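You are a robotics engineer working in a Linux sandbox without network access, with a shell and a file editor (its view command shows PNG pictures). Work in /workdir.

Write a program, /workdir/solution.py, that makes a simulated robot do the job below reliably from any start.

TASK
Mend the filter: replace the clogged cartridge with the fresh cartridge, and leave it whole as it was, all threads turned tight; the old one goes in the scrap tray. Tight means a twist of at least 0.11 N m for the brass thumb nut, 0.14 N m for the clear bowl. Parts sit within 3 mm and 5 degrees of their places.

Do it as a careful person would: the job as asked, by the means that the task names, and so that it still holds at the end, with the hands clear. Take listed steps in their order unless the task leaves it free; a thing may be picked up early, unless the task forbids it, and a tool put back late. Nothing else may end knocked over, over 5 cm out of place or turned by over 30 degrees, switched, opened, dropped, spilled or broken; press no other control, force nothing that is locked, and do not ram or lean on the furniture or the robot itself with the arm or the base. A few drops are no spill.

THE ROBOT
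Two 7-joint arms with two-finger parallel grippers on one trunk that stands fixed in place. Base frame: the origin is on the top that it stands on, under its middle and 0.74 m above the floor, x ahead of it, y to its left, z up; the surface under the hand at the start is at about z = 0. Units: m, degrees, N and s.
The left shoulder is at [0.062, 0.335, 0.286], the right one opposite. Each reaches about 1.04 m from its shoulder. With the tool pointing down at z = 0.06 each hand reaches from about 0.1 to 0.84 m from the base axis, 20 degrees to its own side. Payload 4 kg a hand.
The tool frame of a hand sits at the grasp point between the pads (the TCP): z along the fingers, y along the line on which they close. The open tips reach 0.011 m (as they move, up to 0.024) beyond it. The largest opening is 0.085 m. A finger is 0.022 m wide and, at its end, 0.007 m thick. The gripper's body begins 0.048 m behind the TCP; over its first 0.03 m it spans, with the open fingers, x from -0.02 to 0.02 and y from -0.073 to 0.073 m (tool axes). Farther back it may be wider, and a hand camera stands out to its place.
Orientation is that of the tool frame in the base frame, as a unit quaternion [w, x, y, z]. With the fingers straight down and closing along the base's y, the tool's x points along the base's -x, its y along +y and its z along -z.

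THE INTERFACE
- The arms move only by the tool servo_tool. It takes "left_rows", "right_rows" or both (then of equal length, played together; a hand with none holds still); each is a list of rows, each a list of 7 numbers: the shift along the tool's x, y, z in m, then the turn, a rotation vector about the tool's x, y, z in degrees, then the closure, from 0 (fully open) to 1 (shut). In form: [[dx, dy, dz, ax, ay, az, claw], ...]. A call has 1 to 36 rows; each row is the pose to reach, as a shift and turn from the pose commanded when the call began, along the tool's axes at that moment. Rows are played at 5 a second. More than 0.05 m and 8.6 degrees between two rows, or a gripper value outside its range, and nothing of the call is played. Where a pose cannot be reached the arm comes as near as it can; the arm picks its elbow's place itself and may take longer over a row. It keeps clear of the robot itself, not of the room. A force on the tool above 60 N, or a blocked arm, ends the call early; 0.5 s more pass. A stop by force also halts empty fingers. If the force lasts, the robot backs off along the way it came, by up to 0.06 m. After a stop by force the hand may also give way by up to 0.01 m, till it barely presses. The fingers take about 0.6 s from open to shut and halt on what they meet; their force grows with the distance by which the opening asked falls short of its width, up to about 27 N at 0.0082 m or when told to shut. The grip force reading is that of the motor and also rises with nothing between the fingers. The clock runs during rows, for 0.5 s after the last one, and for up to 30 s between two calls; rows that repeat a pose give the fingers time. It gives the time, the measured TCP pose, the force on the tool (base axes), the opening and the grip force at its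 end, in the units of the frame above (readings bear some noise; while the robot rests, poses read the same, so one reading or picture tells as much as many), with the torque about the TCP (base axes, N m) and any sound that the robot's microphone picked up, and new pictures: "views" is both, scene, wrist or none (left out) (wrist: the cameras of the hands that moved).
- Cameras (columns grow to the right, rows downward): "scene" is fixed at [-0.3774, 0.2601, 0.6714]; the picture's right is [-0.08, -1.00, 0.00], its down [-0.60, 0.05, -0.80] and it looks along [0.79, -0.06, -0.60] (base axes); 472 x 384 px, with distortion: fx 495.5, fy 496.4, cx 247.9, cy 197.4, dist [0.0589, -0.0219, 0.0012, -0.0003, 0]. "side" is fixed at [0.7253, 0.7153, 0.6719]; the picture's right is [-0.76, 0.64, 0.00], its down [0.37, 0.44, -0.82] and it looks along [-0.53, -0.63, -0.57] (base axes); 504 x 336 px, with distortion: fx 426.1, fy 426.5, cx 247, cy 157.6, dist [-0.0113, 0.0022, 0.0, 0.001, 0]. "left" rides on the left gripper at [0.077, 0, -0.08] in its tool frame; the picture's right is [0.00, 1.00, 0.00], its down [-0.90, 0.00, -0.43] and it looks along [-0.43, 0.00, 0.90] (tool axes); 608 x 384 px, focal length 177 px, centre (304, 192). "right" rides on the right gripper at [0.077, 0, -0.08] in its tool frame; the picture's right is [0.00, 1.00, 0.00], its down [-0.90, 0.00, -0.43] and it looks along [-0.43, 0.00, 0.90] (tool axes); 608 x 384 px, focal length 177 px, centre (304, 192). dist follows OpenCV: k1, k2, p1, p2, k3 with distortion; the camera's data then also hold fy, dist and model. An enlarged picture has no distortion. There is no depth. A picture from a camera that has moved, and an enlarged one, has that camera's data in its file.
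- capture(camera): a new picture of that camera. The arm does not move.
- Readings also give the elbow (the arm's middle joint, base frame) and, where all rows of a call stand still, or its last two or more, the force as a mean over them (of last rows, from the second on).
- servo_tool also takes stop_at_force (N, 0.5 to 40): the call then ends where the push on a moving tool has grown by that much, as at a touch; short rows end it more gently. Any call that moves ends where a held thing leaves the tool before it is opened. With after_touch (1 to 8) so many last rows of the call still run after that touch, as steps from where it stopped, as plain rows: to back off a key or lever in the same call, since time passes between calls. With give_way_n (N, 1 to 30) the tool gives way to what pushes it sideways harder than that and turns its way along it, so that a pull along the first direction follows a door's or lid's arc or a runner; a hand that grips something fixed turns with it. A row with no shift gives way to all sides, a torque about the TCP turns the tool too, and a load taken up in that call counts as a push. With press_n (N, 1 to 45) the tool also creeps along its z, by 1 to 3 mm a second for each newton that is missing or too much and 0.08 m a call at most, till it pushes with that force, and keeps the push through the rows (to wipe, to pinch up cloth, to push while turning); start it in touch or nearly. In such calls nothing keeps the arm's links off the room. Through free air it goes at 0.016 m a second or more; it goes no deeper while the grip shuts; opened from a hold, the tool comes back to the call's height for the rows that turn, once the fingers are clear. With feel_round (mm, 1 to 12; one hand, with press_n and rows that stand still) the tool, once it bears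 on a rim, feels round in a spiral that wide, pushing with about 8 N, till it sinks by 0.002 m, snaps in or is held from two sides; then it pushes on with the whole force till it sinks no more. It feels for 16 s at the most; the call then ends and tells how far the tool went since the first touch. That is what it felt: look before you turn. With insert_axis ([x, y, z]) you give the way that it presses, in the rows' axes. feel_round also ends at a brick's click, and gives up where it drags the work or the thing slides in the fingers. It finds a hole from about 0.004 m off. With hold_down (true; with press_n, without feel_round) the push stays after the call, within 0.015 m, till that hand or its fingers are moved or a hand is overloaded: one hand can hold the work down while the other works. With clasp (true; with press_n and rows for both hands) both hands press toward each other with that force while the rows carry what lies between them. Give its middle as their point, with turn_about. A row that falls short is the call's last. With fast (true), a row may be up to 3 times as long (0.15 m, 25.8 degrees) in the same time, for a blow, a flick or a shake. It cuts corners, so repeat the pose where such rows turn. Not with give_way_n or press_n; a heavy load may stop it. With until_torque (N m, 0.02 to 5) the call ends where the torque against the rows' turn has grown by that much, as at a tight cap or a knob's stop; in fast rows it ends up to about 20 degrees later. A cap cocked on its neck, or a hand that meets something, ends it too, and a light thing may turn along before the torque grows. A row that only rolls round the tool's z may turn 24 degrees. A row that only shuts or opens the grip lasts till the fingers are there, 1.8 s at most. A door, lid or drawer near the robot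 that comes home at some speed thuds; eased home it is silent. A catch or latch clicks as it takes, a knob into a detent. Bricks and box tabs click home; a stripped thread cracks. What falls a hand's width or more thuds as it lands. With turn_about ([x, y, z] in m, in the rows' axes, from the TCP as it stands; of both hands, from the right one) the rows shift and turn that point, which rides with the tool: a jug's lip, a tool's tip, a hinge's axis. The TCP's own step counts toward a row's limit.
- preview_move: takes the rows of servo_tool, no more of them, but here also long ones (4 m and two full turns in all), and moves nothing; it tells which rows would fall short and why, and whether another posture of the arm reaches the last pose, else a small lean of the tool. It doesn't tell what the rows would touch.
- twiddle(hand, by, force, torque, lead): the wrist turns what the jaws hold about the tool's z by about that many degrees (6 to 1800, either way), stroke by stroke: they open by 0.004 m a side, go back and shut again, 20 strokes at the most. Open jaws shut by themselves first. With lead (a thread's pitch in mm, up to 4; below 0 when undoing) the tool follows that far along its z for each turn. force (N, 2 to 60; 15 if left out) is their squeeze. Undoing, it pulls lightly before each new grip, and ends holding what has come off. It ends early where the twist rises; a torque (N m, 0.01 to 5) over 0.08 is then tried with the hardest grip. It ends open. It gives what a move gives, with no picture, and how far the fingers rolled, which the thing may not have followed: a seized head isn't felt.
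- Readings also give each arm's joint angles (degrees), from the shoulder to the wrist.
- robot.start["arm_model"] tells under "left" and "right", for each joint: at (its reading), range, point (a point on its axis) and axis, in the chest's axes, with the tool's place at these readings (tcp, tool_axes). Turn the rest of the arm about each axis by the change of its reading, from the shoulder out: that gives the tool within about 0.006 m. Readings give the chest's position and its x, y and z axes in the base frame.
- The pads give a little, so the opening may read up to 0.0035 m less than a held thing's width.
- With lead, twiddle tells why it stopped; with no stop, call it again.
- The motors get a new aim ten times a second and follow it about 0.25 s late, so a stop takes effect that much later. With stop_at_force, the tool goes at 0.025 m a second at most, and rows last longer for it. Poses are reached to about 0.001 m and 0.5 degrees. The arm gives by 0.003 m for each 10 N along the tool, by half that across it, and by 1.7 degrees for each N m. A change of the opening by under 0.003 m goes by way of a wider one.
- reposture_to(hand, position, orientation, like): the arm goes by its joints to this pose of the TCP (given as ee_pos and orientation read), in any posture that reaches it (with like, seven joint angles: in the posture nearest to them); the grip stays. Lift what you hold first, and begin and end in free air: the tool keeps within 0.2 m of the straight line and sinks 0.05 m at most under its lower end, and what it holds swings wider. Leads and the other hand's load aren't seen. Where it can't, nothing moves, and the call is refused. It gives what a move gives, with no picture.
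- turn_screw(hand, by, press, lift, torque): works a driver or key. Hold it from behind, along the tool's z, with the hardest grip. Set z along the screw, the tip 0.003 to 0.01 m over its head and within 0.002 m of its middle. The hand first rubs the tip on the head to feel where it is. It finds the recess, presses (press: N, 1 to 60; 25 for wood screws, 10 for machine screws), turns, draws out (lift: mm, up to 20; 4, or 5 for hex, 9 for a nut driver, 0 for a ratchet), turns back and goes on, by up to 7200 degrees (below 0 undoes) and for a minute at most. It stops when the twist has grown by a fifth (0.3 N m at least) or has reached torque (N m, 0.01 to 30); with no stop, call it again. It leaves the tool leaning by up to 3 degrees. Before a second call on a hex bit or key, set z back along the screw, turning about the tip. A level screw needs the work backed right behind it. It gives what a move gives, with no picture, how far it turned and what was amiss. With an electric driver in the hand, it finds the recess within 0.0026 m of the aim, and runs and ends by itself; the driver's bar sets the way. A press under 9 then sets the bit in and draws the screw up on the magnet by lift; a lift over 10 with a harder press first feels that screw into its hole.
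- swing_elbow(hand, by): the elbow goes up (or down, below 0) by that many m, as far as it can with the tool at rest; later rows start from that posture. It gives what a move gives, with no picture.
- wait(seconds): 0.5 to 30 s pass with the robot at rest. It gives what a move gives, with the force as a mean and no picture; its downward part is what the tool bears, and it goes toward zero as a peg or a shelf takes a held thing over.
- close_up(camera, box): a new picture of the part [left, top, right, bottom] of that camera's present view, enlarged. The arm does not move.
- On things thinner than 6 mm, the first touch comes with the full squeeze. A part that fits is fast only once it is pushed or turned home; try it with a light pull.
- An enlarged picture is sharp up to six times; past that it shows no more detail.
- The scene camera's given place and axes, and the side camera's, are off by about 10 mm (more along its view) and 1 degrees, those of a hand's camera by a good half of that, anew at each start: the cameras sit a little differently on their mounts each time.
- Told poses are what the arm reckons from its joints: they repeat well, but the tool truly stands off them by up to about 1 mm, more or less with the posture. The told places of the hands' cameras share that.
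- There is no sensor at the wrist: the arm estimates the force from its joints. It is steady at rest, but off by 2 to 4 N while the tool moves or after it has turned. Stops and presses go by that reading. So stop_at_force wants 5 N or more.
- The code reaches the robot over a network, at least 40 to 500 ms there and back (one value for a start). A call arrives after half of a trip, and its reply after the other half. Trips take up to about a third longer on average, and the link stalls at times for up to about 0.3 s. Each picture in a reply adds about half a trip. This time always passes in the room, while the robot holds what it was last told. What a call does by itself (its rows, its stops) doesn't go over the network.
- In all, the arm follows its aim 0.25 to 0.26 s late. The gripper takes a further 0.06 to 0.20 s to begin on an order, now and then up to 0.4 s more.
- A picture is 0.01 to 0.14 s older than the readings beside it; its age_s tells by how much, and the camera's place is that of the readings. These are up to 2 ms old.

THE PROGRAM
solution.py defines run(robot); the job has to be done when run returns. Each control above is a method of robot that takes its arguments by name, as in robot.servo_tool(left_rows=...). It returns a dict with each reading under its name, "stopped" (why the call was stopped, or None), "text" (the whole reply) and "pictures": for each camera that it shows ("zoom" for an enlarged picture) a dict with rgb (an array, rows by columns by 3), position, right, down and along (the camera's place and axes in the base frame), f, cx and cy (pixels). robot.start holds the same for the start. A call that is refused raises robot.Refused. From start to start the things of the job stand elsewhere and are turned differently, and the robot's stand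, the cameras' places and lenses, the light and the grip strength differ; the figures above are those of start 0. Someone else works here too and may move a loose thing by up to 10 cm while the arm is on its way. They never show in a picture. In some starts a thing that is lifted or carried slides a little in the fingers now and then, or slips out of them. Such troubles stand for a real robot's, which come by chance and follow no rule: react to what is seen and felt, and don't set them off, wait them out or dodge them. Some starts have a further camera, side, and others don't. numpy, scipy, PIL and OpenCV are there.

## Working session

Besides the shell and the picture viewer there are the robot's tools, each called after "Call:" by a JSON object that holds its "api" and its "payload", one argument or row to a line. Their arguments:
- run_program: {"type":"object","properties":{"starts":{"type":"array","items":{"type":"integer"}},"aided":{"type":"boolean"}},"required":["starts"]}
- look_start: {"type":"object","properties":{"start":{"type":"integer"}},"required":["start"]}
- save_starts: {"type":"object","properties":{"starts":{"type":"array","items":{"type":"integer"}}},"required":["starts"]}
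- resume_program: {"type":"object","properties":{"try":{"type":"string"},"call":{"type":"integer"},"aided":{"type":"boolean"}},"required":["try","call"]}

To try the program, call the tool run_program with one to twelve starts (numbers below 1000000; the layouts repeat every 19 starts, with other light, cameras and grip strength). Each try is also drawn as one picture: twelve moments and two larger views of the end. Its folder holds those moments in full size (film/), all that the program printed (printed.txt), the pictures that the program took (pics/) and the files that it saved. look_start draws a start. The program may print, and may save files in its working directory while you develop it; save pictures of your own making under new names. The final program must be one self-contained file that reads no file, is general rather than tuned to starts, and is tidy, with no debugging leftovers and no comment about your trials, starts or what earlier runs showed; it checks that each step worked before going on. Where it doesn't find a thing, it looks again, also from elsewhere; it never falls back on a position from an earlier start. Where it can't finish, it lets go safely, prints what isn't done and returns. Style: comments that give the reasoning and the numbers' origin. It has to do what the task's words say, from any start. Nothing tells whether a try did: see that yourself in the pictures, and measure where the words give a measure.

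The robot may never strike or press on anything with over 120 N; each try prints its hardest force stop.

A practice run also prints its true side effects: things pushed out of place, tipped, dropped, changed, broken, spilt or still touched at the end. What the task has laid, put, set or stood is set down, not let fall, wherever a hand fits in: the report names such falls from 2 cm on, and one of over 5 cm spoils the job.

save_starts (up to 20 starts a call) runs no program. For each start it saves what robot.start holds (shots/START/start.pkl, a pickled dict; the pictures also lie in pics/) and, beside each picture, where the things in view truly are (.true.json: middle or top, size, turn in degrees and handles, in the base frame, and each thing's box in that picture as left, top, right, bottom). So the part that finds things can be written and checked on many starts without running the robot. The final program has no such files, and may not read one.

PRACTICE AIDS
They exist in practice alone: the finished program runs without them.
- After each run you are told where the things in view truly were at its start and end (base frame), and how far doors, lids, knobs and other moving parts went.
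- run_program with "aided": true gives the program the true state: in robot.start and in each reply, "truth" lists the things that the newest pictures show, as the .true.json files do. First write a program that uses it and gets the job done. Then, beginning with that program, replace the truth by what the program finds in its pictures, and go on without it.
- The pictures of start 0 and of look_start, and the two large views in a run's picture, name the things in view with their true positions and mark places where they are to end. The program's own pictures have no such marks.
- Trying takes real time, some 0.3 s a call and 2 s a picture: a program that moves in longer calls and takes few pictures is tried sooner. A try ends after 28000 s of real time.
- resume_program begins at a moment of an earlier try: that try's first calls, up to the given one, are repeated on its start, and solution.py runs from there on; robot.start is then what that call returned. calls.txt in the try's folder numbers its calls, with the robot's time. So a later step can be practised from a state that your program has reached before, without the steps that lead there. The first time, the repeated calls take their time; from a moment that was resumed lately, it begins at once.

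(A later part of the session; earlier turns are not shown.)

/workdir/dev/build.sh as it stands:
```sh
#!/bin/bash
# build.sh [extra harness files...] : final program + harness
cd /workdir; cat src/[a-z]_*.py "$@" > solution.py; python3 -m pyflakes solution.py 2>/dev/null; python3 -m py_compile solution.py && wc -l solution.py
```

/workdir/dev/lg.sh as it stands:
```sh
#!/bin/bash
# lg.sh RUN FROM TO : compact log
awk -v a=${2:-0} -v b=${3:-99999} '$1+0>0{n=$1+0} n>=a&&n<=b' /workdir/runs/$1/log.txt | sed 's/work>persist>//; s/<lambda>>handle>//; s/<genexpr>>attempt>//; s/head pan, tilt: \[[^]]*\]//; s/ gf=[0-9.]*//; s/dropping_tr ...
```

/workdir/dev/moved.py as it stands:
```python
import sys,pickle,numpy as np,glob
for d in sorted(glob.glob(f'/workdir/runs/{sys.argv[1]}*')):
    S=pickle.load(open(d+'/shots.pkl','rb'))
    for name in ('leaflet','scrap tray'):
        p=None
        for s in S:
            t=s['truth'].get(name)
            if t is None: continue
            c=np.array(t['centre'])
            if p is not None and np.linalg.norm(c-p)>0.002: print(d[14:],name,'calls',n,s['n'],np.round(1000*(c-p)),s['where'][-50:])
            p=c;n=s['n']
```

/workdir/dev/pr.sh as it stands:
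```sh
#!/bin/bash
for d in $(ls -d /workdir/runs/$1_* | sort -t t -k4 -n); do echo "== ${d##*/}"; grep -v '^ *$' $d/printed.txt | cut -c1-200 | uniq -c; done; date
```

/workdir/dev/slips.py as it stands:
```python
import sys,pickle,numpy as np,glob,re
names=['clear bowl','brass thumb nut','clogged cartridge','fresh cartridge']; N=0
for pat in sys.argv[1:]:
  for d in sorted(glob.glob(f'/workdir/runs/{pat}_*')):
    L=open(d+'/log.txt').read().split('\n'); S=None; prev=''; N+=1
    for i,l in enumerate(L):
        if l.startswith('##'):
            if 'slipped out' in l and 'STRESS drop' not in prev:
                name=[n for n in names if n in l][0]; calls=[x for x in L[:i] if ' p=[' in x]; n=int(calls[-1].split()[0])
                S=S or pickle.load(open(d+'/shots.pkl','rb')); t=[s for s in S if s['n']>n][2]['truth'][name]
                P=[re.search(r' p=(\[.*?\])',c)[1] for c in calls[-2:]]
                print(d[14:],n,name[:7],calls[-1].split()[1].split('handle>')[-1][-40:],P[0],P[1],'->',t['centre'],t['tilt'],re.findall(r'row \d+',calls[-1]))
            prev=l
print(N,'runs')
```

Call:
{"api": "run_program", "payload": {
  "starts": [100,101,102,103,104,105,106,107,108,109,110,111]
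}}

```text
start 100: the program ran to its end; ended at 660 s after 265 calls; force stops 0; side effects: none; picture: runs/024_start100/film.png
truly, at the start (base frame, m): fresh cartridge middle [0.209, 0.018, 0.026], turned 164.0 degrees; brass thumb nut middle [0.305, 0.11, 0.106], turned -90.0 degrees; clear bowl middle [0.305, 0.11, 0.087], turned -90.0 degrees; clogged cartridge middle [0.305, 0.11, 0.072], turned -90.0 degrees; scrap tray top [0.315, 0.36, 0.004], turned -90.0 degrees; scrap tray middle [0.315, 0.36, 0.02], turned -90.0 degrees; leaflet middle [0.556, 0.244, 0.133], turned -98.0 degrees
truly, at the end (base frame, m): fresh cartridge middle [0.304, 0.11, 0.072], turned 157.0 degrees; brass thumb nut middle [0.305, 0.11, 0.106], turned 149.0 degrees; clear bowl middle [0.305, 0.11, 0.087], turned 2.0 degrees; clogged cartridge middle [0.319, 0.362, 0.03], turned -109.0 degrees; scrap tray top [0.315, 0.36, 0.004], turned -90.0 degrees; leaflet middle [0.556, 0.244, 0.133], turned -98.0 degrees; scrap tray middle [0.315, 0.36, 0.02], turned -90.0 degrees
The filter is mended: fresh cartridge in, nut and bowl tight, old cartridge in the tray.

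start 101: the program ran to its end; ended at 668 s after 304 calls; force stops 0; side effects: none; picture: runs/024_start101/film.png
truly, at the start (base frame, m): fresh cartridge middle [0.203, -0.184, 0.026], turned -60.0 degrees; brass thumb nut middle [0.205, 0.11, 0.106], turned -90.0 degrees; clear bowl middle [0.205, 0.11, 0.087], turned -90.0 degrees; clogged cartridge middle [0.205, 0.11, 0.072], turned -90.0 degrees; scrap tray top [0.215, 0.36, 0.004], turned -90.0 degrees; leaflet middle [0.467, 0.041, 0.133], turned -75.0 degrees
truly, at the end (base frame, m): fresh cartridge middle [0.205, 0.111, 0.072], turned -59.0 degrees; brass thumb nut middle [0.205, 0.11, 0.106], turned 154.0 degrees; clear bowl middle [0.205, 0.11, 0.087], turned 13.0 degrees; clogged cartridge middle [0.215, 0.346, 0.03], turned -124.0 degrees; scrap tray top [0.215, 0.36, 0.004], turned -90.0 degrees; leaflet middle [0.467, 0.041, 0.133], turned -75.0 degrees; scrap tray middle [0.215, 0.36, 0.02], turned -90.0 degrees
The filter is mended: fresh cartridge in, nut and bowl tight, old cartridge in the tray.

start 102: the program ran to its end; ended at 585 s after 265 calls; force stops 0; side effects: none; picture: runs/024_start102/film.png
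truly, at the start (base frame, m): fresh cartridge middle [0.037, 0.081, 0.026], turned 135.0 degrees; brass thumb nut middle [0.223, 0.074, 0.106], turned -135.0 degrees; clear bowl middle [0.223, 0.074, 0.087], turned -135.0 degrees; clogged cartridge middle [0.223, 0.074, 0.072], turned -135.0 degrees; scrap tray top [0.407, 0.244, 0.004], turned -135.0 degrees; leaflet middle [0.418, -0.106, 0.133], turned -137.0 degrees; scrap tray middle [0.407, 0.244, 0.02], turned -135.0 degrees
truly, at the end (base frame, m): fresh cartridge middle [0.222, 0.075, 0.072], turned 152.0 degrees; brass thumb nut middle [0.223, 0.074, 0.106], turned 76.0 degrees; clear bowl middle [0.223, 0.074, 0.087], turned -44.0 degrees; clogged cartridge middle [0.41, 0.246, 0.03], turned -69.0 degrees; scrap tray top [0.407, 0.244, 0.004], turned -135.0 degrees; leaflet middle [0.418, -0.106, 0.133], turned -137.0 degrees; scrap tray middle [0.407, 0.244, 0.02], turned -135.0 degrees
The filter is mended: fresh cartridge in, nut and bowl tight, old cartridge in the tray.

start 103: the program ran to its end; ended at 723 s after 313 calls; force stops 0; side effects: none; picture: runs/024_start103/film.png
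truly, at the start (base frame, m): fresh cartridge middle [0.172, 0.0, 0.026], turned 101.0 degrees; brass thumb nut middle [0.305, 0.11, 0.106], turned -90.0 degrees; clear bowl middle [0.305, 0.11, 0.087], turned -90.0 degrees; clogged cartridge middle [0.305, 0.11, 0.072], turned -90.0 degrees; scrap tray top [0.315, 0.36, 0.004], turned -90.0 degrees; leaflet middle [0.552, 0.04, 0.133], turned -96.0 degrees; scrap tray middle [0.315, 0.36, 0.02], turned -90.0 degrees
truly, at the end (base frame, m): fresh cartridge middle [0.304, 0.111, 0.072], turned 92.0 degrees; brass thumb nut middle [0.305, 0.11, 0.106], turned 173.0 degrees; clear bowl middle [0.305, 0.11, 0.087], turned 1.0 degrees; clogged cartridge middle [0.318, 0.363, 0.03], turned -110.0 degrees; scrap tray top [0.315, 0.36, 0.004], turned -90.0 degrees; leaflet middle [0.552, 0.04, 0.133], turned -96.0 degrees; scrap tray middle [0.315, 0.36, 0.02], turned -90.0 degrees
screw the brass thumb nut tight: it is no longer where it was
The filter is mended: fresh cartridge in, nut and bowl tight, old cartridge in the tray.

start 104: the program ran to its end; ended at 646 s after 263 calls; force stops 0; side effects: none; picture: runs/024_start104/film.png
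truly, at the start (base frame, m): fresh cartridge middle [0.308, -0.252, 0.026], turned -67.0 degrees; brass thumb nut middle [0.205, -0.09, 0.106], turned -90.0 degrees; clear bowl middle [0.205, -0.09, 0.087], turned -90.0 degrees; clogged cartridge middle [0.205, -0.09, 0.072], turned -90.0 degrees; scrap tray top [0.215, 0.16, 0.004], turned -90.0 degrees; leaflet middle [0.495, -0.002, 0.133], turned -91.0 degrees; scrap tray middle [0.215, 0.16, 0.02], turned -90.0 degrees
truly, at the end (base frame, m): fresh cartridge middle [0.204, -0.091, 0.072], turned -68.0 degrees; brass thumb nut middle [0.205, -0.09, 0.106], turned 153.0 degrees; clear bowl middle [0.205, -0.09, 0.087], turned 12.0 degrees; clogged cartridge middle [0.209, 0.165, 0.03], turned -68.0 degrees; scrap tray top [0.215, 0.16, 0.004], turned -90.0 degrees; leaflet middle [0.495, -0.002, 0.133], turned -91.0 degrees; scrap tray middle [0.215, 0.16, 0.02], turned -90.0 degrees
The filter is mended: fresh cartridge in, nut and bowl tight, old cartridge in the tray.

start 105: the program ran to its end; ended at 974 s after 620 calls; force stops 0; side effects: filter nut on the floor; picture: runs/024_start105/film.png
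truly, at the start (base frame, m): fresh cartridge middle [0.379, 0.105, 0.026], turned 180.0 degrees; brass thumb nut middle [0.305, 0.11, 0.106], turned -90.0 degrees; clear bowl middle [0.305, 0.11, 0.087], turned -90.0 degrees; clogged cartridge middle [0.305, 0.11, 0.072], turned -90.0 degrees; scrap tray top [0.315, 0.36, 0.004], turned -90.0 degrees; leaflet middle [0.566, 0.023, 0.133], turned -83.0 degrees; scrap tray middle [0.315, 0.36, 0.02], turned -90.0 degrees
truly, at the end (base frame, m): fresh cartridge middle [0.379, 0.105, 0.026], turned 180.0 degrees; brass thumb nut middle [-0.287, 0.132, -0.727], turned -151.0 degrees; clear bowl middle [0.165, 0.11, 0.041], turned -115.0 degrees; clogged cartridge middle [0.305, 0.11, 0.072], turned -90.0 degrees; scrap tray top [0.315, 0.36, 0.004], turned -90.0 degrees; leaflet middle [0.566, 0.023, 0.133], turned -83.0 degrees; scrap tray middle [0.315, 0.36, 0.02], turned -90.0 degrees
take off the brass thumb nut: it slipped out of the fingers
Stopped: the brass thumb nut is nowhere to be seen. Not done: take off the brass thumb nut; put the clogged cartridge in the scrap tray; put the fresh cartridge on the filter; screw the brass thumb nut tight; screw the clear bowl tight.

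start 106: the program ran to its end; ended at 676 s after 336 calls; force stops 0; side effects: none; picture: runs/024_start106/film.png
truly, at the start (base frame, m): fresh cartridge middle [0.042, -0.136, 0.026], turned -179.0 degrees; brass thumb nut middle [0.223, 0.074, 0.106], turned -135.0 degrees; clear bowl middle [0.223, 0.074, 0.087], turned -135.0 degrees; clogged cartridge middle [0.223, 0.074, 0.072], turned -135.0 degrees; scrap tray top [0.407, 0.244, 0.004], turned -135.0 degrees; leaflet middle [0.401, -0.093, 0.133], turned -126.0 degrees; scrap tray middle [0.407, 0.244, 0.02], turned -135.0 degrees
truly, at the end (base frame, m): fresh cartridge middle [0.222, 0.074, 0.072], turned 171.0 degrees; brass thumb nut middle [0.223, 0.074, 0.106], turned 155.0 degrees; clear bowl middle [0.223, 0.074, 0.087], turned -50.0 degrees; clogged cartridge middle [0.405, 0.245, 0.03], turned -90.0 degrees; scrap tray top [0.407, 0.244, 0.004], turned -135.0 degrees; leaflet middle [0.401, -0.093, 0.133], turned -126.0 degrees; scrap tray middle [0.407, 0.244, 0.02], turned -135.0 degrees
take off the brass thumb nut: it has turned in the fingers
The filter is mended: fresh cartridge in, nut and bowl tight, old cartridge in the tray.

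start 107: the program ran to its end; ended at 575 s after 263 calls; force stops 0; side effects: none; picture: runs/024_start107/film.png
truly, at the start (base frame, m): fresh cartridge middle [0.215, 0.195, 0.026], turned -156.0 degrees; brass thumb nut middle [0.223, 0.074, 0.106], turned -135.0 degrees; clear bowl middle [0.223, 0.074, 0.087], turned -135.0 degrees; clogged cartridge middle [0.223, 0.074, 0.072], turned -135.0 degrees; scrap tray top [0.407, 0.244, 0.004], turned -135.0 degrees; leaflet middle [0.426, -0.101, 0.133], turned -121.0 degrees; scrap tray middle [0.407, 0.244, 0.02], turned -135.0 degrees
truly, at the end (base frame, m): fresh cartridge middle [0.223, 0.074, 0.072], turned -158.0 degrees; brass thumb nut middle [0.223, 0.074, 0.106], turned 141.0 degrees; clear bowl middle [0.223, 0.074, 0.087], turned -44.0 degrees; clogged cartridge middle [0.405, 0.245, 0.03], turned -70.0 degrees; scrap tray top [0.407, 0.244, 0.004], turned -135.0 degrees; leaflet middle [0.426, -0.101, 0.133], turned -121.0 degrees; scrap tray middle [0.407, 0.244, 0.02], turned -135.0 degrees
The filter is mended: fresh cartridge in, nut and bowl tight, old cartridge in the tray.

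start 108: the program ran to its end; ended at 585 s after 266 calls; force stops 0; side effects: none; picture: runs/024_start108/film.png
truly, at the start (base frame, m): fresh cartridge middle [0.158, -0.007, 0.026], turned 30.0 degrees; brass thumb nut middle [0.223, 0.074, 0.106], turned -135.0 degrees; clear bowl middle [0.223, 0.074, 0.087], turned -135.0 degrees; clogged cartridge middle [0.223, 0.074, 0.072], turned -135.0 degrees; scrap tray top [0.407, 0.244, 0.004], turned -135.0 degrees; leaflet middle [0.415, -0.028, 0.133], turned -138.0 degrees; scrap tray middle [0.407, 0.244, 0.02], turned -135.0 degrees
truly, at the end (base frame, m): fresh cartridge middle [0.223, 0.074, 0.072], turned 79.0 degrees; brass thumb nut middle [0.223, 0.074, 0.106], turned 96.0 degrees; clear bowl middle [0.223, 0.074, 0.087], turned -45.0 degrees; clogged cartridge middle [0.405, 0.24, 0.03], turned -90.0 degrees; scrap tray top [0.407, 0.244, 0.004], turned -135.0 degrees; leaflet middle [0.415, -0.028, 0.133], turned -138.0 degrees; scrap tray middle [0.407, 0.244, 0.02], turned -135.0 degrees
The filter is mended: fresh cartridge in, nut and bowl tight, old cartridge in the tray.

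start 109: the program ran to its end; ended at 679 s after 306 calls; force stops 0; side effects: none; picture: runs/024_start109/film.png
truly, at the start (base frame, m): fresh cartridge middle [0.084, -0.089, 0.026], turned 3.0 degrees; brass thumb nut middle [0.205, 0.11, 0.106], turned -90.0 degrees; clear bowl middle [0.205, 0.11, 0.087], turned -90.0 degrees; clogged cartridge middle [0.205, 0.11, 0.072], turned -90.0 degrees; scrap tray top [0.215, 0.36, 0.004], turned -90.0 degrees; leaflet middle [0.486, -0.004, 0.133], turned -92.0 degrees
truly, at the end (base frame, m): fresh cartridge middle [0.205, 0.109, 0.072], turned 75.0 degrees; brass thumb nut middle [0.205, 0.11, 0.106], turned 156.0 degrees; clear bowl middle [0.205, 0.11, 0.087], turned 0.0 degrees; clogged cartridge middle [0.215, 0.34, 0.03], turned -116.0 degrees; scrap tray top [0.215, 0.36, 0.004], turned -90.0 degrees; leaflet middle [0.486, -0.004, 0.133], turned -92.0 degrees; scrap tray middle [0.215, 0.36, 0.02], turned -90.0 degrees
The filter is mended: fresh cartridge in, nut and bowl tight, old cartridge in the tray.

start 110: the program ran to its end; ended at 655 s after 318 calls; force stops 0; side effects: none; picture: runs/024_start110/film.png
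truly, at the start (base frame, m): fresh cartridge middle [0.226, -0.046, 0.026], turned -144.0 degrees; brass thumb nut middle [0.305, 0.11, 0.106], turned -90.0 degrees; clear bowl middle [0.305, 0.11, 0.087], turned -90.0 degrees; clogged cartridge middle [0.305, 0.11, 0.072], turned -90.0 degrees; scrap tray top [0.315, 0.36, 0.004], turned -90.0 degrees; leaflet middle [0.556, 0.12, 0.133], turned -84.0 degrees; scrap tray middle [0.315, 0.36, 0.02], turned -90.0 degrees
truly, at the end (base frame, m): fresh cartridge middle [0.305, 0.11, 0.072], turned -143.0 degrees; brass thumb nut middle [0.305, 0.11, 0.106], turned -149.0 degrees; clear bowl middle [0.305, 0.11, 0.087], turned 1.0 degrees; clogged cartridge middle [0.318, 0.363, 0.03], turned -107.0 degrees; scrap tray top [0.315, 0.36, 0.004], turned -90.0 degrees; leaflet middle [0.556, 0.12, 0.133], turned -84.0 degrees; scrap tray middle [0.315, 0.36, 0.02], turned -90.0 degrees
take off the clear bowl: it did not come to rest on the table
screw the brass thumb nut tight: it is no longer where it was
The filter is mended: fresh cartridge in, nut and bowl tight, old cartridge in the tray.

start 111: the program ran to its end; ended at 581 s after 265 calls; force stops 0; side effects: none; picture: runs/024_start111/film.png
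truly, at the start (base frame, m): fresh cartridge middle [0.366, -0.168, 0.026], turned 112.0 degrees; brass thumb nut middle [0.305, 0.11, 0.106], turned -90.0 degrees; clear bowl middle [0.305, 0.11, 0.087], turned -90.0 degrees; clogged cartridge middle [0.305, 0.11, 0.072], turned -90.0 degrees; scrap tray top [0.315, 0.36, 0.004], turned -90.0 degrees; leaflet middle [0.534, 0.012, 0.133], turned -87.0 degrees; scrap tray middle [0.315, 0.36, 0.02], turned -90.0 degrees
truly, at the end (base frame, m): fresh cartridge middle [0.306, 0.11, 0.072], turned 62.0 degrees; brass thumb nut middle [0.305, 0.11, 0.106], turned 162.0 degrees; clear bowl middle [0.305, 0.11, 0.087], turned 2.0 degrees; clogged cartridge middle [0.322, 0.365, 0.03], turned -99.0 degrees; scrap tray top [0.315, 0.361, 0.004], turned -90.0 degrees; leaflet middle [0.534, 0.012, 0.133], turned -87.0 degrees; scrap tray middle [0.315, 0.361, 0.02], turned -90.0 degrees
The filter is mended: fresh cartridge in, nut and bowl tight, old cartridge in the tray.
```

```bash
cd /workdir; dev/pr.sh 024
```

```text
== 024_start100
      1 The filter is mended: fresh cartridge in, nut and bowl tight, old cartridge in the tray.
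== 024_start101
      1 The filter is mended: fresh cartridge in, nut and bowl tight, old cartridge in the tray.
== 024_start102
      1 The filter is mended: fresh cartridge in, nut and bowl tight, old cartridge in the tray.
== 024_start103
      1 screw the brass thumb nut tight: it is no longer where it was
      1 The filter is mended: fresh cartridge in, nut and bowl tight, old cartridge in the tray.
== 024_start104
      1 The filter is mended: fresh cartridge in, nut and bowl tight, old cartridge in the tray.
== 024_start105
      1 take off the brass thumb nut: it slipped out of the fingers
      1 Stopped: the brass thumb nut is nowhere to be seen. Not done: take off the brass thumb nut; put the clogged cartridge in the scrap tray; put the fresh cartridge on the filter; screw the brass thumb nu
== 024_start106
      1 take off the brass thumb nut: it has turned in the fingers
      1 The filter is mended: fresh cartridge in, nut and bowl tight, old cartridge in the tray.
== 024_start107
      1 The filter is mended: fresh cartridge in, nut and bowl tight, old cartridge in the tray.
== 024_start108
      1 The filter is mended: fresh cartridge in, nut and bowl tight, old cartridge in the tray.
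== 024_start109
      1 The filter is mended: fresh cartridge in, nut and bowl tight, old cartridge in the tray.
== 024_start110
      1 take off the clear bowl: it did not come to rest on the table
      1 screw the brass thumb nut tight: it is no longer where it was
      1 The filter is mended: fresh cartridge in, nut and bowl tight, old cartridge in the tray.
== 024_start111
      1 The filter is mended: fresh cartridge in, nut and bowl tight, old cartridge in the tray.
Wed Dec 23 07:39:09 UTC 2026
```

View /workdir/runs/024_start105/film.png

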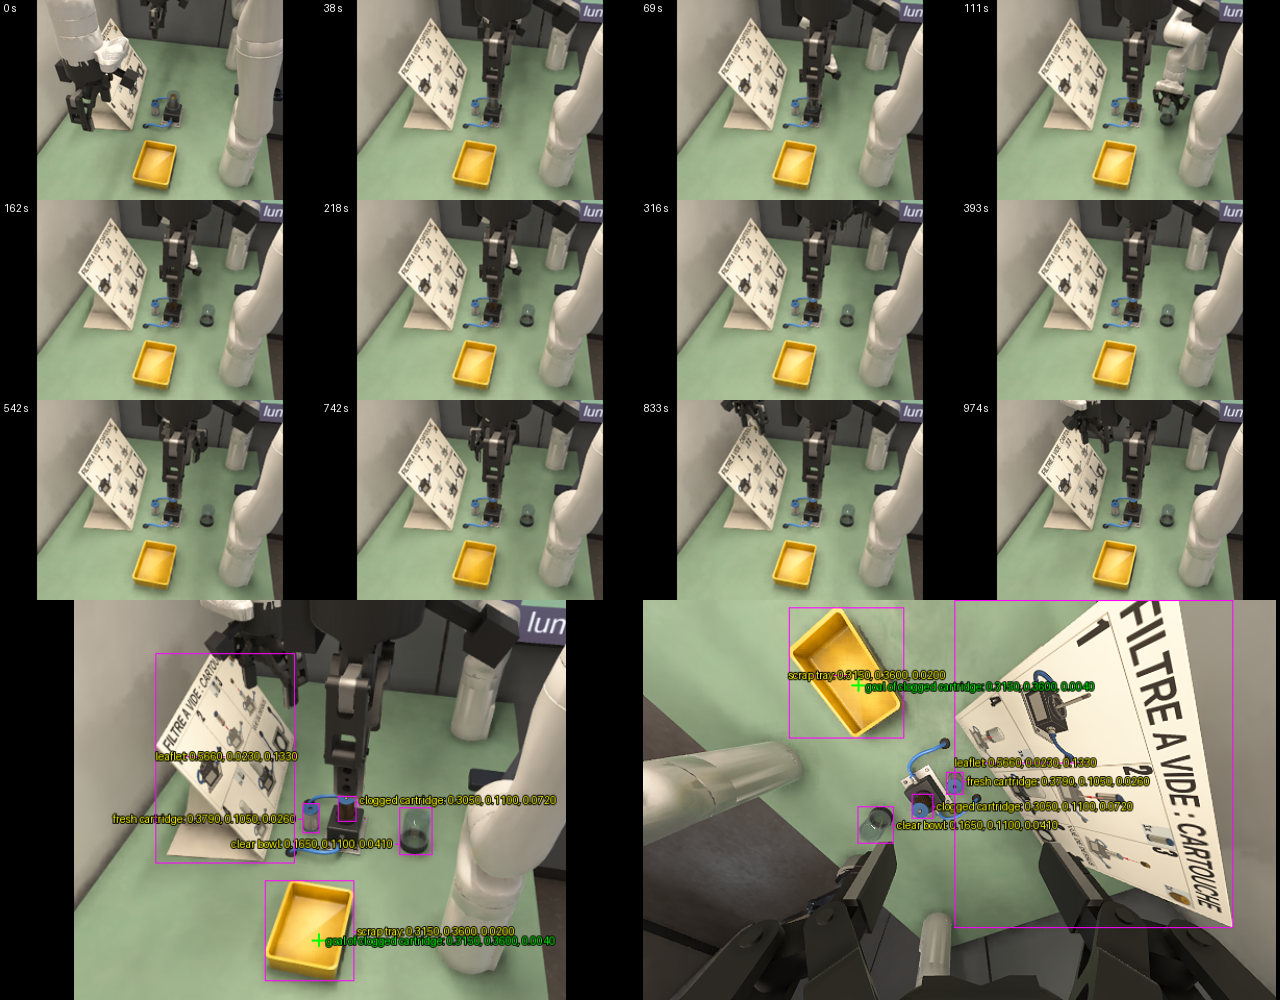

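```bash
cd /workdir; ls runs/024_start105 runs/024_start105/pics | head -70 | tr '\n' ' '; sed -n 100,125p runs/024_start105/calls.txt | tr '\n' ';'; echo; python3 dev/slips.py 011 012 013 014 015 016 017 019 020 022 023 2>&1 | tail -40
```

```text
runs/024_start105: calls.txt film film.png pics printed.txt solution.py  runs/024_start105/pics: 000_left.json 000_left.png 000_right.json 000_right.png 000_scene.json 000_scene.png 000_side.json 000_side.png 006_right.json 006_right.png 008_right.json 008_right.png 011_right.json 011_right.png 013_right.json 013_right.png 016_zoom.json 016_zoom.png 018_right.json 018_right.png 019_zoom.json 019_zoom.png 021_right.json 021_right.png 022_zoom.json 022_zoom.png 025_right.json 025_right.png 026_zoom.json 026_zoom.png 028_right.json 028_right.png 029_zoom.json 029_zoom.png 032_right.json 032_right.png 033_zoom.json 033_zoom.png 035_right.json 035_right.png 036_zoom.json 036_zoom.png 039_right.json 039_right.png 040_zoom.json 040_zoom.png 042_right.json 042_right.png 043_zoom.json 043_zoom.png 082_zoom.json 082_zoom.png 146_right.json 146_right.png 150_right.json 150_right.png 154_right.json 154_right.png 160_right.json 160_right.png 161_zoom.json 100 226.6 s servo_tool;101 232.3 s servo_tool;102 233.4 s servo_tool;103 239.0 s servo_tool;104 240.7 s servo_tool;105 246.4 s servo_tool;106 247.3 s servo_tool;107 249.7 s preview_move;108 250.7 s servo_tool;109 252.4 s swing_elbow;110 254.1 s servo_tool;111 256.1 s servo_tool;112 257.6 s servo_tool;113 258.6 s servo_tool;114 259.1 s preview_move;115 260.7 s servo_tool;116 262.2 s servo_tool;117 262.3 s capture;118 263.0 s preview_move;119 264.7 s servo_tool;120 266.4 s servo_tool;121 266.6 s capture;122 267.2 s preview_move;123 269.1 s servo_tool;124 271.0 s servo_tool;125 271.1 s capture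;
014_start14 112 brass t put_aside>touch_down [0.0901, 0.1392, 0.0862] [0.0903, 0.1416, 0.0386] -> [0.089, 0.113, 0.008] 0 []
014_start3 177 brass t screw_on>lower_onto_filter>travel>move [0.1493, -0.0705, 0.0254] [0.1882, 0.0126, 0.0985] -> [0.147, 0.054, 0.013] 90 ['row 16']
014_start5 113 brass t put_aside>travel>move [0.3062, 0.1103, 0.1356] [0.3142, 0.059, 0.1331] -> [0.258, 0.022, 0.008] 180 ['row 10']
014_start9 212 brass t put_aside>travel>move [0.0867, -0.2163, 0.0276] [0.1025, -0.1558, 0.0883] -> [0.034, -0.207, 0.008] 180 ['row 7']
014_start9 247 brass t put_aside>travel>move [0.2503, -0.0699, 0.1469] [0.3048, 0.0097, 0.092] -> [0.279, -0.031, 0.008] 180 ['row 8']
016_start17 112 brass t _aside>dropping_travel>travel>cross>move [0.2044, -0.0903, 0.1506] [0.1674, -0.0378, 0.1198] -> [0.154, -0.043, 0.011] 167 []
016_start17 231 clogged n_tray>dropping_travel>travel>cross>move [0.173, 0.0302, 0.0997] [0.2082, 0.093, 0.0975] -> [0.221, 0.032, 0.017] 90 []
016_start17 315 clogged n_tray>dropping_travel>travel>cross>move [0.1809, 0.028, 0.0943] [0.1886, 0.0137, 0.1038] -> [0.094, 0.057, 0.017] 90 ['row 3']
016_start17 516 brass t filter>dropping_travel>travel>cross>move [0.404, 0.1841, 0.0916] [0.3889, 0.1269, 0.1715] -> [0.387, 0.126, 0.008] 0 []
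016_start3 115 brass t _aside>dropping_travel>travel>cross>move [0.1715, -0.0236, 0.1014] [0.1501, -0.0692, 0.0915] -> [0.178, -0.112, 0.013] 90 []
016_start5 107 clear b t_aside>dropping_travel>travel>rise>move [0.0568, 0.1587, 0.0556] [0.0568, 0.1585, 0.1205] -> [0.031, 0.124, 0.027] 91 ['row 4']
016_start9 346 brass t filter>dropping_travel>travel>cross>move [0.0898, -0.1294, 0.0919] [0.1538, -0.1122, 0.1235] -> [0.104, -0.126, 0.008] 0 ['row 4']
016_start9 484 clear b filter>dropping_travel>travel>cross>move [0.1955, -0.2643, 0.127] [0.1967, -0.2608, 0.129] -> [0.268, -0.272, 0.027] 91 ['row 2']
016_start9 552 clear b _aside>dropping_travel>travel>cross>move [0.081, -0.1377, 0.1024] [0.1391, -0.1497, 0.1779] -> [0.131, -0.075, 0.041] 0 ['row 6']
017_start19 422 clear b side>plan_spot>choose>lift_off>rise>move [0.2938, 0.322, 0.0371] [0.2937, 0.3213, 0.1019] -> [0.281, 0.331, 0.027] 91 ['row 4']
019_start40 111 brass t put_aside>dropping_travel>rise>move [0.2032, 0.1093, 0.136] [0.2034, 0.1094, 0.1508] -> [0.205, 0.11, 0.112] 0 ['row 1']
019_start49 282 fresh c _filter>dropping_travel>travel>rise>move [0.1347, -0.07, 0.0506] [0.1342, -0.0698, 0.1153] -> [0.134, -0.069, 0.026] 0 []
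019_start53 112 brass t _aside>dropping_travel>travel>cross>move [0.3049, 0.1088, 0.1513] [0.3037, 0.11, 0.151] -> [0.305, 0.11, 0.112] 0 ['row 2']
019_start53 348 fresh c filter>dropping_travel>travel>cross>move [0.3391, -0.0419, 0.1153] [0.3278, 0.0445, 0.1296] -> [0.379, -0.032, 0.017] 90 ['row 5']
022_start66 159 brass t _aside>dropping_travel>travel>cross>move [0.2046, -0.0892, 0.1509] [0.1701, -0.0403, 0.1166] -> [0.105, 0.021, 0.008] 0 []
022_start69 474 brass t side>plan_spot>choose>lift_off>rise>move [0.2051, 0.1918, 0.0284] [0.2048, 0.1917, 0.0933] -> [0.204, 0.197, 0.008] 180 []
022_start69 565 brass t _aside>dropping_travel>travel>cross>move [0.2114, 0.2026, 0.1011] [0.2115, 0.2009, 0.1004] -> [0.216, 0.203, 0.013] 90 ['row 2']
106 runs
```

```bash
cd /workdir; cp solution.py dev/solution_v4.py; W=200 dev/lg.sh 022_start40 55 80 | grep -v preview; W=200 dev/lg.sh 020_start40 61 66; grep -l "did not come to rest on the table" runs/0*/printed.txt
```

```text
55 attempt>unscrew>comes_off>nudge 1 t=92.0 p=[0.204 0.1089 0.1195] hd=-153 tilt=0.0 F=[-4.5 2.1 2.6] o=0.0536 
57 attempt>put_aside>travel>rise>move 4 t=94.6 p=[0.2039 0.1094 0.1899] hd=-153 tilt=0.1 F=[-5.9 3.3 3.0] o=0.0531 
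58 attempt>put_aside>travel>cross>move 5 t=96.2 p=[0.2404 0.0644 0.1899] hd=169 tilt=0.2 F=[-2.5 1.8 2.7] o=0.0536 
59 attempt>put_aside>travel>cross>move 5 t=97.8 p=[0.2654 0.0234 0.1466] hd=134 tilt=0.1 F=[-3.5 0.9 0.9] o=0.0536 
60 attempt>put_aside>travel>cross>move 5 t=99.4 p=[0.2871 -0.0228 0.1321] hd=98 tilt=0.1 F=[-2.2 1.0 1.0] o=0.0536 
61 attempt>put_aside>travel>cross>move 5 t=101.0 p=[0.2988 -0.0702 0.1275] hd=60 tilt=0.2 F=[-2.6 -1.0 0.4] o=0.0536 
62 attempt>put_aside>travel>move 1 t=101.8 p=[0.2993 -0.0708 0.1226] hd=60 tilt=0.4 F=[-2.0 -0.1 0.2] o=0.0536 
63 attempt>put_aside>touch_down 10 {'stop_at_force': 10} t=104.9 p=[0.3018 -0.0696 0.0798] hd=60 tilt=0.3 F=[1.5 0.0 0.9] o=0.0536 row 10: TOUCH
## take off the clear bowl: it did not come to rest on the table
64 attempt>get_rid>comes_off>nudge 1 t=105.7 p=[0.3006 -0.0696 0.0849] hd=60 tilt=0.3 F=[0.2 -0.1 -1.3] o=0.0536 
66 attempt>get_rid>put_aside>travel>rise>move 4 t=108.0 p=[0.3002 -0.0702 0.1451] hd=60 tilt=0.3 F=[0.1 -0.2 -1.3] o=0.0536 
67 attempt>get_rid>put_aside>travel>cross>move 5 t=109.6 p=[0.2154 -0.0657 0.1514] hd=70 tilt=0.2 F=[1.0 0.5 -0.9] o=0.0536 
68 attempt>get_rid>put_aside>travel>cross>move 5 t=111.2 p=[0.136 -0.0844 0.1498] hd=80 tilt=0.3 F=[0.1 -0.9 -0.8] o=0.0536 
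69 attempt>get_rid>put_aside>travel>move 1 t=112.0 p=[0.1339 -0.0863 0.1397] hd=80 tilt=0.3 F=[0.5 0.1 -0.4] o=0.0536 
70 attempt>get_rid>put_aside>touch_down 10 {'stop_at_force': 10} t=114.6 p=[0.1354 -0.0844 0.0911] hd=80 tilt=0.3 F=[-0.4 -0.4 -0.4] o=0.0536 
71 attempt>get_rid>put_aside>touch_down 36 {'stop_at_force': 6} t=117.0 p=[0.1353 -0.084 0.0792] hd=80 tilt=0.3 F=[0.6 1.0 -0.6] o=0.0536 row 9: TOUCH
72 attempt>get_rid>put_aside>let_go>release>open_to 1 t=118.0 p=[0.1353 -0.084 0.0792] hd=80 tilt=0.3 F=[1.2 0.7 -1.0] o=0.0715 
73 attempt>get_rid>put_aside>let_go>move 5 t=119.6 p=[0.135 -0.0848 0.147] hd=80 tilt=0.2 F=[0.0 0.5 -1.4] o=0.0715 
74 attempt>get_rid>put_aside>confirm>close_up close_up 
 FIT confirm clear bowl 0.54 at [ 0.1366 -0.0812 0.0405] ax [0. 0. 1.] moved [1. 2.7 0. ] ERR [-0.4 0.8 -0.5] tilt 0
75 attempt>unscrew>over_filter>travel>cross>move 3 t=121.1 p=[0.1693 0.013 0.1573] hd=76 tilt=0.3 F=[-0.3 -0.1 -0.6] o=0.0715 
76 attempt>unscrew>over_filter>travel>cross>move 3 t=122.3 p=[0.2038 0.1094 0.1711] hd=72 tilt=0.4 F=[0.9 -0.5 -0.7] o=0.0715 
77 attempt>unscrew>open_to 1 t=123.5 p=[0.2036 0.1096 0.1714] hd=72 tilt=0.3 F=[1.1 -1.2 0.1] o=0.0444 
78 attempt>unscrew>spin 13 t=126.7 p=[0.2035 0.1088 0.1717] hd=-63 tilt=0.5 F=[0.0 0.3 -0.6] o=0.0444 
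79 attempt>unscrew>creep>move 10 {'stop_at_force': 10} t=129.3 p=[0.2041 0.1095 0.1228] hd=-63 tilt=0.1 F=[0.7 -0.5 -0.4] o=0.0444 
80 attempt>unscrew>grip>open_to 1 t=130.5 p=[0.2046 0.1098 0.1233] hd=-63 tilt=0.0 F=[1.3 1.0 -0.4] o=0.026 
61 attempt>put_aside>travel>cross>move 5 t=99.7 p=[0.2884 -0.0301 0.1264] hd=92 tilt=0.5 F=[-2.9 0.5 0.3] o=0.0536 
62 attempt>put_aside>travel>cross>move 4 t=101.0 p=[0.3001 -0.0692 0.1269] hd=60 tilt=0.1 F=[-2.4 -0.8 0.1] o=0.0536 
63 attempt>put_aside>travel>move 1 t=101.8 p=[0.3005 -0.07 0.1219] hd=60 tilt=0.2 F=[-1.7 0.2 0.0] o=0.0536 
64 attempt>put_aside>touch_down 10 {'stop_at_force': 10} t=104.4 p=[0.3006 -0.0692 0.0742] hd=60 tilt=0.4 F=[0.1 0.1 -0.7] o=0.0536 
65 attempt>put_aside>touch_down 36 {'stop_at_force': 6} t=106.8 p=[0.3006 -0.0686 0.062] hd=60 tilt=0.6 F=[1.2 0.3 0.9] o=0.0536 row 9: TOUCH
66 attempt>put_aside>let_go>release>open_to 1 t=107.8 p=[0.3007 -0.0686 0.062] hd=60 tilt=0.6 F=[1.5 0.3 -0.1] o=0.0715 
runs/014_start7/printed.txt
runs/015_start12/printed.txt
runs/015_start5/printed.txt
runs/017_start23/printed.txt
runs/019_start51/printed.txt
runs/022_start40/printed.txt
runs/024_start110/printed.txt
```

```bash
cd /workdir; dev/build.sh dev/spy.py
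```

```text
1567 solution.py
```

Call:
{"api": "run_program", "payload": {
  "starts": [112,113,114,115,116,117,118,119,120,121,122,123],
  "aided": true
}}

```text
start 112: the program ran to its end; ended at 662 s after 286 calls; force stops 0; side effects: none; picture: runs/025_start112/film.png
truly, at the start (base frame, m): fresh cartridge middle [0.138, -0.126, 0.026], turned -72.0 degrees; brass thumb nut middle [0.205, -0.09, 0.106], turned -90.0 degrees; clear bowl middle [0.205, -0.09, 0.087], turned -90.0 degrees; clogged cartridge middle [0.205, -0.09, 0.072], turned -90.0 degrees; scrap tray top [0.215, 0.16, 0.004], turned -90.0 degrees; leaflet middle [0.454, -0.171, 0.133], turned -108.0 degrees
truly, at the end (base frame, m): fresh cartridge middle [0.206, -0.089, 0.072], turned -144.0 degrees; brass thumb nut middle [0.205, -0.09, 0.106], turned -136.0 degrees; clear bowl middle [0.205, -0.09, 0.087], turned -31.0 degrees; clogged cartridge middle [0.208, 0.164, 0.03], turned -70.0 degrees; scrap tray top [0.215, 0.16, 0.004], turned -90.0 degrees; leaflet middle [0.454, -0.171, 0.133], turned -108.0 degrees; scrap tray middle [0.215, 0.16, 0.02], turned -90.0 degrees

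start 113: the program ran to its end; ended at 660 s after 267 calls; force stops 0; side effects: none; picture: runs/025_start113/film.png
truly, at the start (base frame, m): fresh cartridge middle [0.257, -0.009, 0.026], turned 3.0 degrees; brass thumb nut middle [0.305, 0.11, 0.106], turned -90.0 degrees; clear bowl middle [0.305, 0.11, 0.087], turned -90.0 degrees; clogged cartridge middle [0.305, 0.11, 0.072], turned -90.0 degrees; scrap tray top [0.315, 0.36, 0.004], turned -90.0 degrees; leaflet middle [0.547, 0.063, 0.133], turned -104.0 degrees; scrap tray middle [0.315, 0.36, 0.02], turned -90.0 degrees
truly, at the end (base frame, m): fresh cartridge middle [0.306, 0.109, 0.072], turned 4.0 degrees; brass thumb nut middle [0.305, 0.11, 0.106], turned 166.0 degrees; clear bowl middle [0.305, 0.11, 0.087], turned 0.0 degrees; clogged cartridge middle [0.315, 0.362, 0.03], turned -110.0 degrees; scrap tray top [0.315, 0.36, 0.004], turned -90.0 degrees; leaflet middle [0.547, 0.063, 0.133], turned -104.0 degrees; scrap tray middle [0.315, 0.36, 0.02], turned -90.0 degrees

start 114: the program ran to its end; ended at 624 s after 267 calls; force stops 0; side effects: none; picture: runs/025_start114/film.png
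truly, at the start (base frame, m): fresh cartridge middle [0.086, 0.113, 0.026], turned -34.0 degrees; brass thumb nut middle [0.223, 0.074, 0.106], turned -135.0 degrees; clear bowl middle [0.223, 0.074, 0.087], turned -135.0 degrees; clogged cartridge middle [0.223, 0.074, 0.072], turned -135.0 degrees; scrap tray top [0.407, 0.244, 0.004], turned -135.0 degrees; leaflet middle [0.424, -0.057, 0.133], turned -148.0 degrees; scrap tray middle [0.407, 0.244, 0.02], turned -135.0 degrees
truly, at the end (base frame, m): fresh cartridge middle [0.222, 0.074, 0.072], turned -56.0 degrees; brass thumb nut middle [0.223, 0.074, 0.106], turned 97.0 degrees; clear bowl middle [0.223, 0.074, 0.087], turned -52.0 degrees; clogged cartridge middle [0.409, 0.245, 0.03], turned -70.0 degrees; scrap tray top [0.407, 0.244, 0.004], turned -135.0 degrees; leaflet middle [0.424, -0.057, 0.133], turned -148.0 degrees; scrap tray middle [0.407, 0.244, 0.02], turned -135.0 degrees

start 115: the program ran to its end; ended at 670 s after 315 calls; force stops 0; side effects: none; picture: runs/025_start115/film.png
truly, at the start (base frame, m): fresh cartridge middle [0.096, 0.011, 0.026], turned -60.0 degrees; brass thumb nut middle [0.223, 0.074, 0.106], turned -135.0 degrees; clear bowl middle [0.223, 0.074, 0.087], turned -135.0 degrees; clogged cartridge middle [0.223, 0.074, 0.072], turned -135.0 degrees; scrap tray top [0.407, 0.244, 0.004], turned -135.0 degrees; leaflet middle [0.412, -0.109, 0.133], turned -137.0 degrees; scrap tray middle [0.407, 0.244, 0.02], turned -135.0 degrees
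truly, at the end (base frame, m): fresh cartridge middle [0.223, 0.075, 0.072], turned -3.0 degrees; brass thumb nut middle [0.223, 0.074, 0.106], turned 99.0 degrees; clear bowl middle [0.223, 0.074, 0.087], turned -46.0 degrees; clogged cartridge middle [0.404, 0.246, 0.03], turned -90.0 degrees; scrap tray top [0.407, 0.244, 0.004], turned -135.0 degrees; leaflet middle [0.412, -0.109, 0.133], turned -137.0 degrees; scrap tray middle [0.407, 0.244, 0.02], turned -135.0 degrees

start 116: the program ran to its end; ended at 678 s after 264 calls; force stops 0; side effects: none; picture: runs/025_start116/film.png
truly, at the start (base frame, m): fresh cartridge middle [0.212, 0.01, 0.026], turned -160.0 degrees; brass thumb nut middle [0.205, 0.11, 0.106], turned -90.0 degrees; clear bowl middle [0.205, 0.11, 0.087], turned -90.0 degrees; clogged cartridge middle [0.205, 0.11, 0.072], turned -90.0 degrees; scrap tray top [0.215, 0.36, 0.004], turned -90.0 degrees; leaflet middle [0.471, 0.089, 0.133], turned -77.0 degrees; scrap tray middle [0.215, 0.36, 0.02], turned -90.0 degrees
truly, at the end (base frame, m): fresh cartridge middle [0.205, 0.11, 0.072], turned -149.0 degrees; brass thumb nut middle [0.205, 0.11, 0.106], turned 155.0 degrees; clear bowl middle [0.205, 0.11, 0.087], turned 12.0 degrees; clogged cartridge middle [0.214, 0.345, 0.03], turned -95.0 degrees; scrap tray top [0.215, 0.36, 0.004], turned -90.0 degrees; leaflet middle [0.471, 0.089, 0.133], turned -77.0 degrees; scrap tray middle [0.215, 0.36, 0.02], turned -90.0 degrees

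start 117: the program ran to its end; ended at 686 s after 237 calls; force stops 0; side effects: none; picture: runs/025_start117/film.png
truly, at the start (base frame, m): fresh cartridge middle [0.075, 0.112, 0.026], turned 133.0 degrees; brass thumb nut middle [0.223, 0.074, 0.106], turned -135.0 degrees; clear bowl middle [0.223, 0.074, 0.087], turned -135.0 degrees; clogged cartridge middle [0.223, 0.074, 0.072], turned -135.0 degrees; scrap tray top [0.407, 0.244, 0.004], turned -135.0 degrees; leaflet middle [0.419, -0.083, 0.133], turned -117.0 degrees; scrap tray middle [0.407, 0.244, 0.02], turned -135.0 degrees
truly, at the end (base frame, m): fresh cartridge middle [0.223, 0.075, 0.072], turned 71.0 degrees; brass thumb nut middle [0.223, 0.074, 0.106], turned 112.0 degrees; clear bowl middle [0.223, 0.074, 0.087], turned -45.0 degrees; clogged cartridge middle [0.41, 0.244, 0.03], turned -150.0 degrees; scrap tray top [0.407, 0.244, 0.004], turned -135.0 degrees; leaflet middle [0.419, -0.083, 0.133], turned -117.0 degrees; scrap tray middle [0.407, 0.244, 0.02], turned -135.0 degrees

start 118: the program ran to its end; ended at 688 s after 288 calls; force stops 0; side effects: none; picture: runs/025_start118/film.png
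truly, at the start (base frame, m): fresh cartridge middle [0.025, -0.111, 0.026], turned 156.0 degrees; brass thumb nut middle [0.223, 0.074, 0.106], turned -135.0 degrees; clear bowl middle [0.223, 0.074, 0.087], turned -135.0 degrees; clogged cartridge middle [0.223, 0.074, 0.072], turned -135.0 degrees; scrap tray top [0.407, 0.244, 0.004], turned -135.0 degrees; leaflet middle [0.451, -0.108, 0.133], turned -132.0 degrees; scrap tray middle [0.407, 0.244, 0.02], turned -135.0 degrees
truly, at the end (base frame, m): fresh cartridge middle [0.223, 0.073, 0.072], turned -166.0 degrees; brass thumb nut middle [0.223, 0.074, 0.106], turned 108.0 degrees; clear bowl middle [0.223, 0.074, 0.087], turned -53.0 degrees; clogged cartridge middle [0.41, 0.245, 0.03], turned -150.0 degrees; scrap tray top [0.407, 0.244, 0.004], turned -135.0 degrees; leaflet middle [0.451, -0.108, 0.133], turned -132.0 degrees; scrap tray middle [0.407, 0.244, 0.02], turned -135.0 degrees

start 119: the program ran to its end; ended at 635 s after 268 calls; force stops 0; side effects: none; picture: runs/025_start119/film.png
truly, at the start (base frame, m): fresh cartridge middle [0.209, 0.018, 0.026], turned 164.0 degrees; brass thumb nut middle [0.305, 0.11, 0.106], turned -90.0 degrees; clear bowl middle [0.305, 0.11, 0.087], turned -90.0 degrees; clogged cartridge middle [0.305, 0.11, 0.072], turned -90.0 degrees; scrap tray top [0.315, 0.36, 0.004], turned -90.0 degrees; scrap tray middle [0.315, 0.36, 0.02], turned -90.0 degrees; leaflet middle [0.556, 0.244, 0.133], turned -98.0 degrees
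truly, at the end (base frame, m): fresh cartridge middle [0.305, 0.109, 0.072], turned 155.0 degrees; brass thumb nut middle [0.305, 0.11, 0.106], turned 151.0 degrees; clear bowl middle [0.305, 0.11, 0.087], turned 1.0 degrees; clogged cartridge middle [0.317, 0.362, 0.03], turned -111.0 degrees; scrap tray top [0.315, 0.36, 0.004], turned -90.0 degrees; leaflet middle [0.556, 0.244, 0.133], turned -98.0 degrees; scrap tray middle [0.315, 0.36, 0.02], turned -90.0 degrees

start 120: the program ran to its end; ended at 627 s after 305 calls; force stops 0; side effects: none; picture: runs/025_start120/film.png
truly, at the start (base frame, m): fresh cartridge middle [0.203, -0.184, 0.026], turned -60.0 degrees; brass thumb nut middle [0.205, 0.11, 0.106], turned -90.0 degrees; clear bowl middle [0.205, 0.11, 0.087], turned -90.0 degrees; clogged cartridge middle [0.205, 0.11, 0.072], turned -90.0 degrees; scrap tray top [0.215, 0.36, 0.004], turned -90.0 degrees; leaflet middle [0.467, 0.041, 0.133], turned -75.0 degrees; scrap tray middle [0.215, 0.36, 0.02], turned -90.0 degrees
truly, at the end (base frame, m): fresh cartridge middle [0.205, 0.109, 0.072], turned -59.0 degrees; brass thumb nut middle [0.205, 0.11, 0.106], turned 149.0 degrees; clear bowl middle [0.205, 0.11, 0.087], turned 11.0 degrees; clogged cartridge middle [0.215, 0.346, 0.03], turned -125.0 degrees; scrap tray top [0.215, 0.36, 0.004], turned -90.0 degrees; leaflet middle [0.467, 0.041, 0.133], turned -75.0 degrees; scrap tray middle [0.215, 0.36, 0.02], turned -90.0 degrees

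start 121: the program ran to its end; ended at 711 s after 286 calls; force stops 0; side effects: none; picture: runs/025_start121/film.png
truly, at the start (base frame, m): fresh cartridge middle [0.037, 0.081, 0.026], turned 135.0 degrees; brass thumb nut middle [0.223, 0.074, 0.106], turned -135.0 degrees; clear bowl middle [0.223, 0.074, 0.087], turned -135.0 degrees; clogged cartridge middle [0.223, 0.074, 0.072], turned -135.0 degrees; scrap tray top [0.407, 0.244, 0.004], turned -135.0 degrees; leaflet middle [0.418, -0.106, 0.133], turned -137.0 degrees; scrap tray middle [0.407, 0.244, 0.02], turned -135.0 degrees
truly, at the end (base frame, m): fresh cartridge middle [0.222, 0.074, 0.072], turned 154.0 degrees; brass thumb nut middle [0.223, 0.074, 0.106], turned 113.0 degrees; clear bowl middle [0.223, 0.074, 0.087], turned -52.0 degrees; clogged cartridge middle [0.406, 0.239, 0.03], turned -90.0 degrees; scrap tray top [0.407, 0.244, 0.004], turned -135.0 degrees; leaflet middle [0.418, -0.106, 0.133], turned -137.0 degrees; scrap tray middle [0.407, 0.244, 0.02], turned -135.0 degrees

start 122: the program ran to its end; ended at 604 s after 262 calls; force stops 0; side effects: none; picture: runs/025_start122/film.png
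truly, at the start (base frame, m): fresh cartridge middle [0.172, 0.0, 0.026], turned 101.0 degrees; brass thumb nut middle [0.305, 0.11, 0.106], turned -90.0 degrees; clear bowl middle [0.305, 0.11, 0.087], turned -90.0 degrees; clogged cartridge middle [0.305, 0.11, 0.072], turned -90.0 degrees; scrap tray top [0.315, 0.36, 0.004], turned -90.0 degrees; leaflet middle [0.552, 0.04, 0.133], turned -96.0 degrees; scrap tray middle [0.315, 0.36, 0.02], turned -90.0 degrees
truly, at the end (base frame, m): fresh cartridge middle [0.304, 0.11, 0.072], turned 92.0 degrees; brass thumb nut middle [0.305, 0.11, 0.106], turned 163.0 degrees; clear bowl middle [0.305, 0.11, 0.087], turned 1.0 degrees; clogged cartridge middle [0.315, 0.362, 0.03], turned -109.0 degrees; scrap tray top [0.315, 0.36, 0.004], turned -90.0 degrees; leaflet middle [0.552, 0.04, 0.133], turned -96.0 degrees; scrap tray middle [0.315, 0.36, 0.02], turned -90.0 degrees

start 123: the program ran to its end; ended at 575 s after 262 calls; force stops 0; side effects: none; picture: runs/025_start123/film.png
truly, at the start (base frame, m): fresh cartridge middle [0.308, -0.252, 0.026], turned -67.0 degrees; brass thumb nut middle [0.205, -0.09, 0.106], turned -90.0 degrees; clear bowl middle [0.205, -0.09, 0.087], turned -90.0 degrees; clogged cartridge middle [0.205, -0.09, 0.072], turned -90.0 degrees; scrap tray top [0.215, 0.16, 0.004], turned -90.0 degrees; leaflet middle [0.495, -0.002, 0.133], turned -91.0 degrees
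truly, at the end (base frame, m): fresh cartridge middle [0.205, -0.09, 0.072], turned -68.0 degrees; brass thumb nut middle [0.205, -0.09, 0.106], turned 161.0 degrees; clear bowl middle [0.205, -0.09, 0.087], turned 10.0 degrees; clogged cartridge middle [0.208, 0.164, 0.03], turned -71.0 degrees; scrap tray top [0.215, 0.16, 0.004], turned -90.0 degrees; leaflet middle [0.495, -0.002, 0.133], turned -91.0 degrees; scrap tray middle [0.215, 0.16, 0.02], turned -90.0 degrees
```

```bash
cd /workdir; dev/pr.sh 025 | grep -v "is mended"; python3 dev/moved.py 025; grep -c "leant\|blocked" runs/025_*/log.txt | grep -v ":0"; python3 dev/slips.py 025
```

```text
== 025_start112
      1 screw the clear bowl tight: it is no longer where it was
== 025_start113
== 025_start114
== 025_start115
== 025_start116
== 025_start117
== 025_start118
== 025_start119
== 025_start120
== 025_start121
== 025_start122
== 025_start123
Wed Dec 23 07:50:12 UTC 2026
12 runs
```

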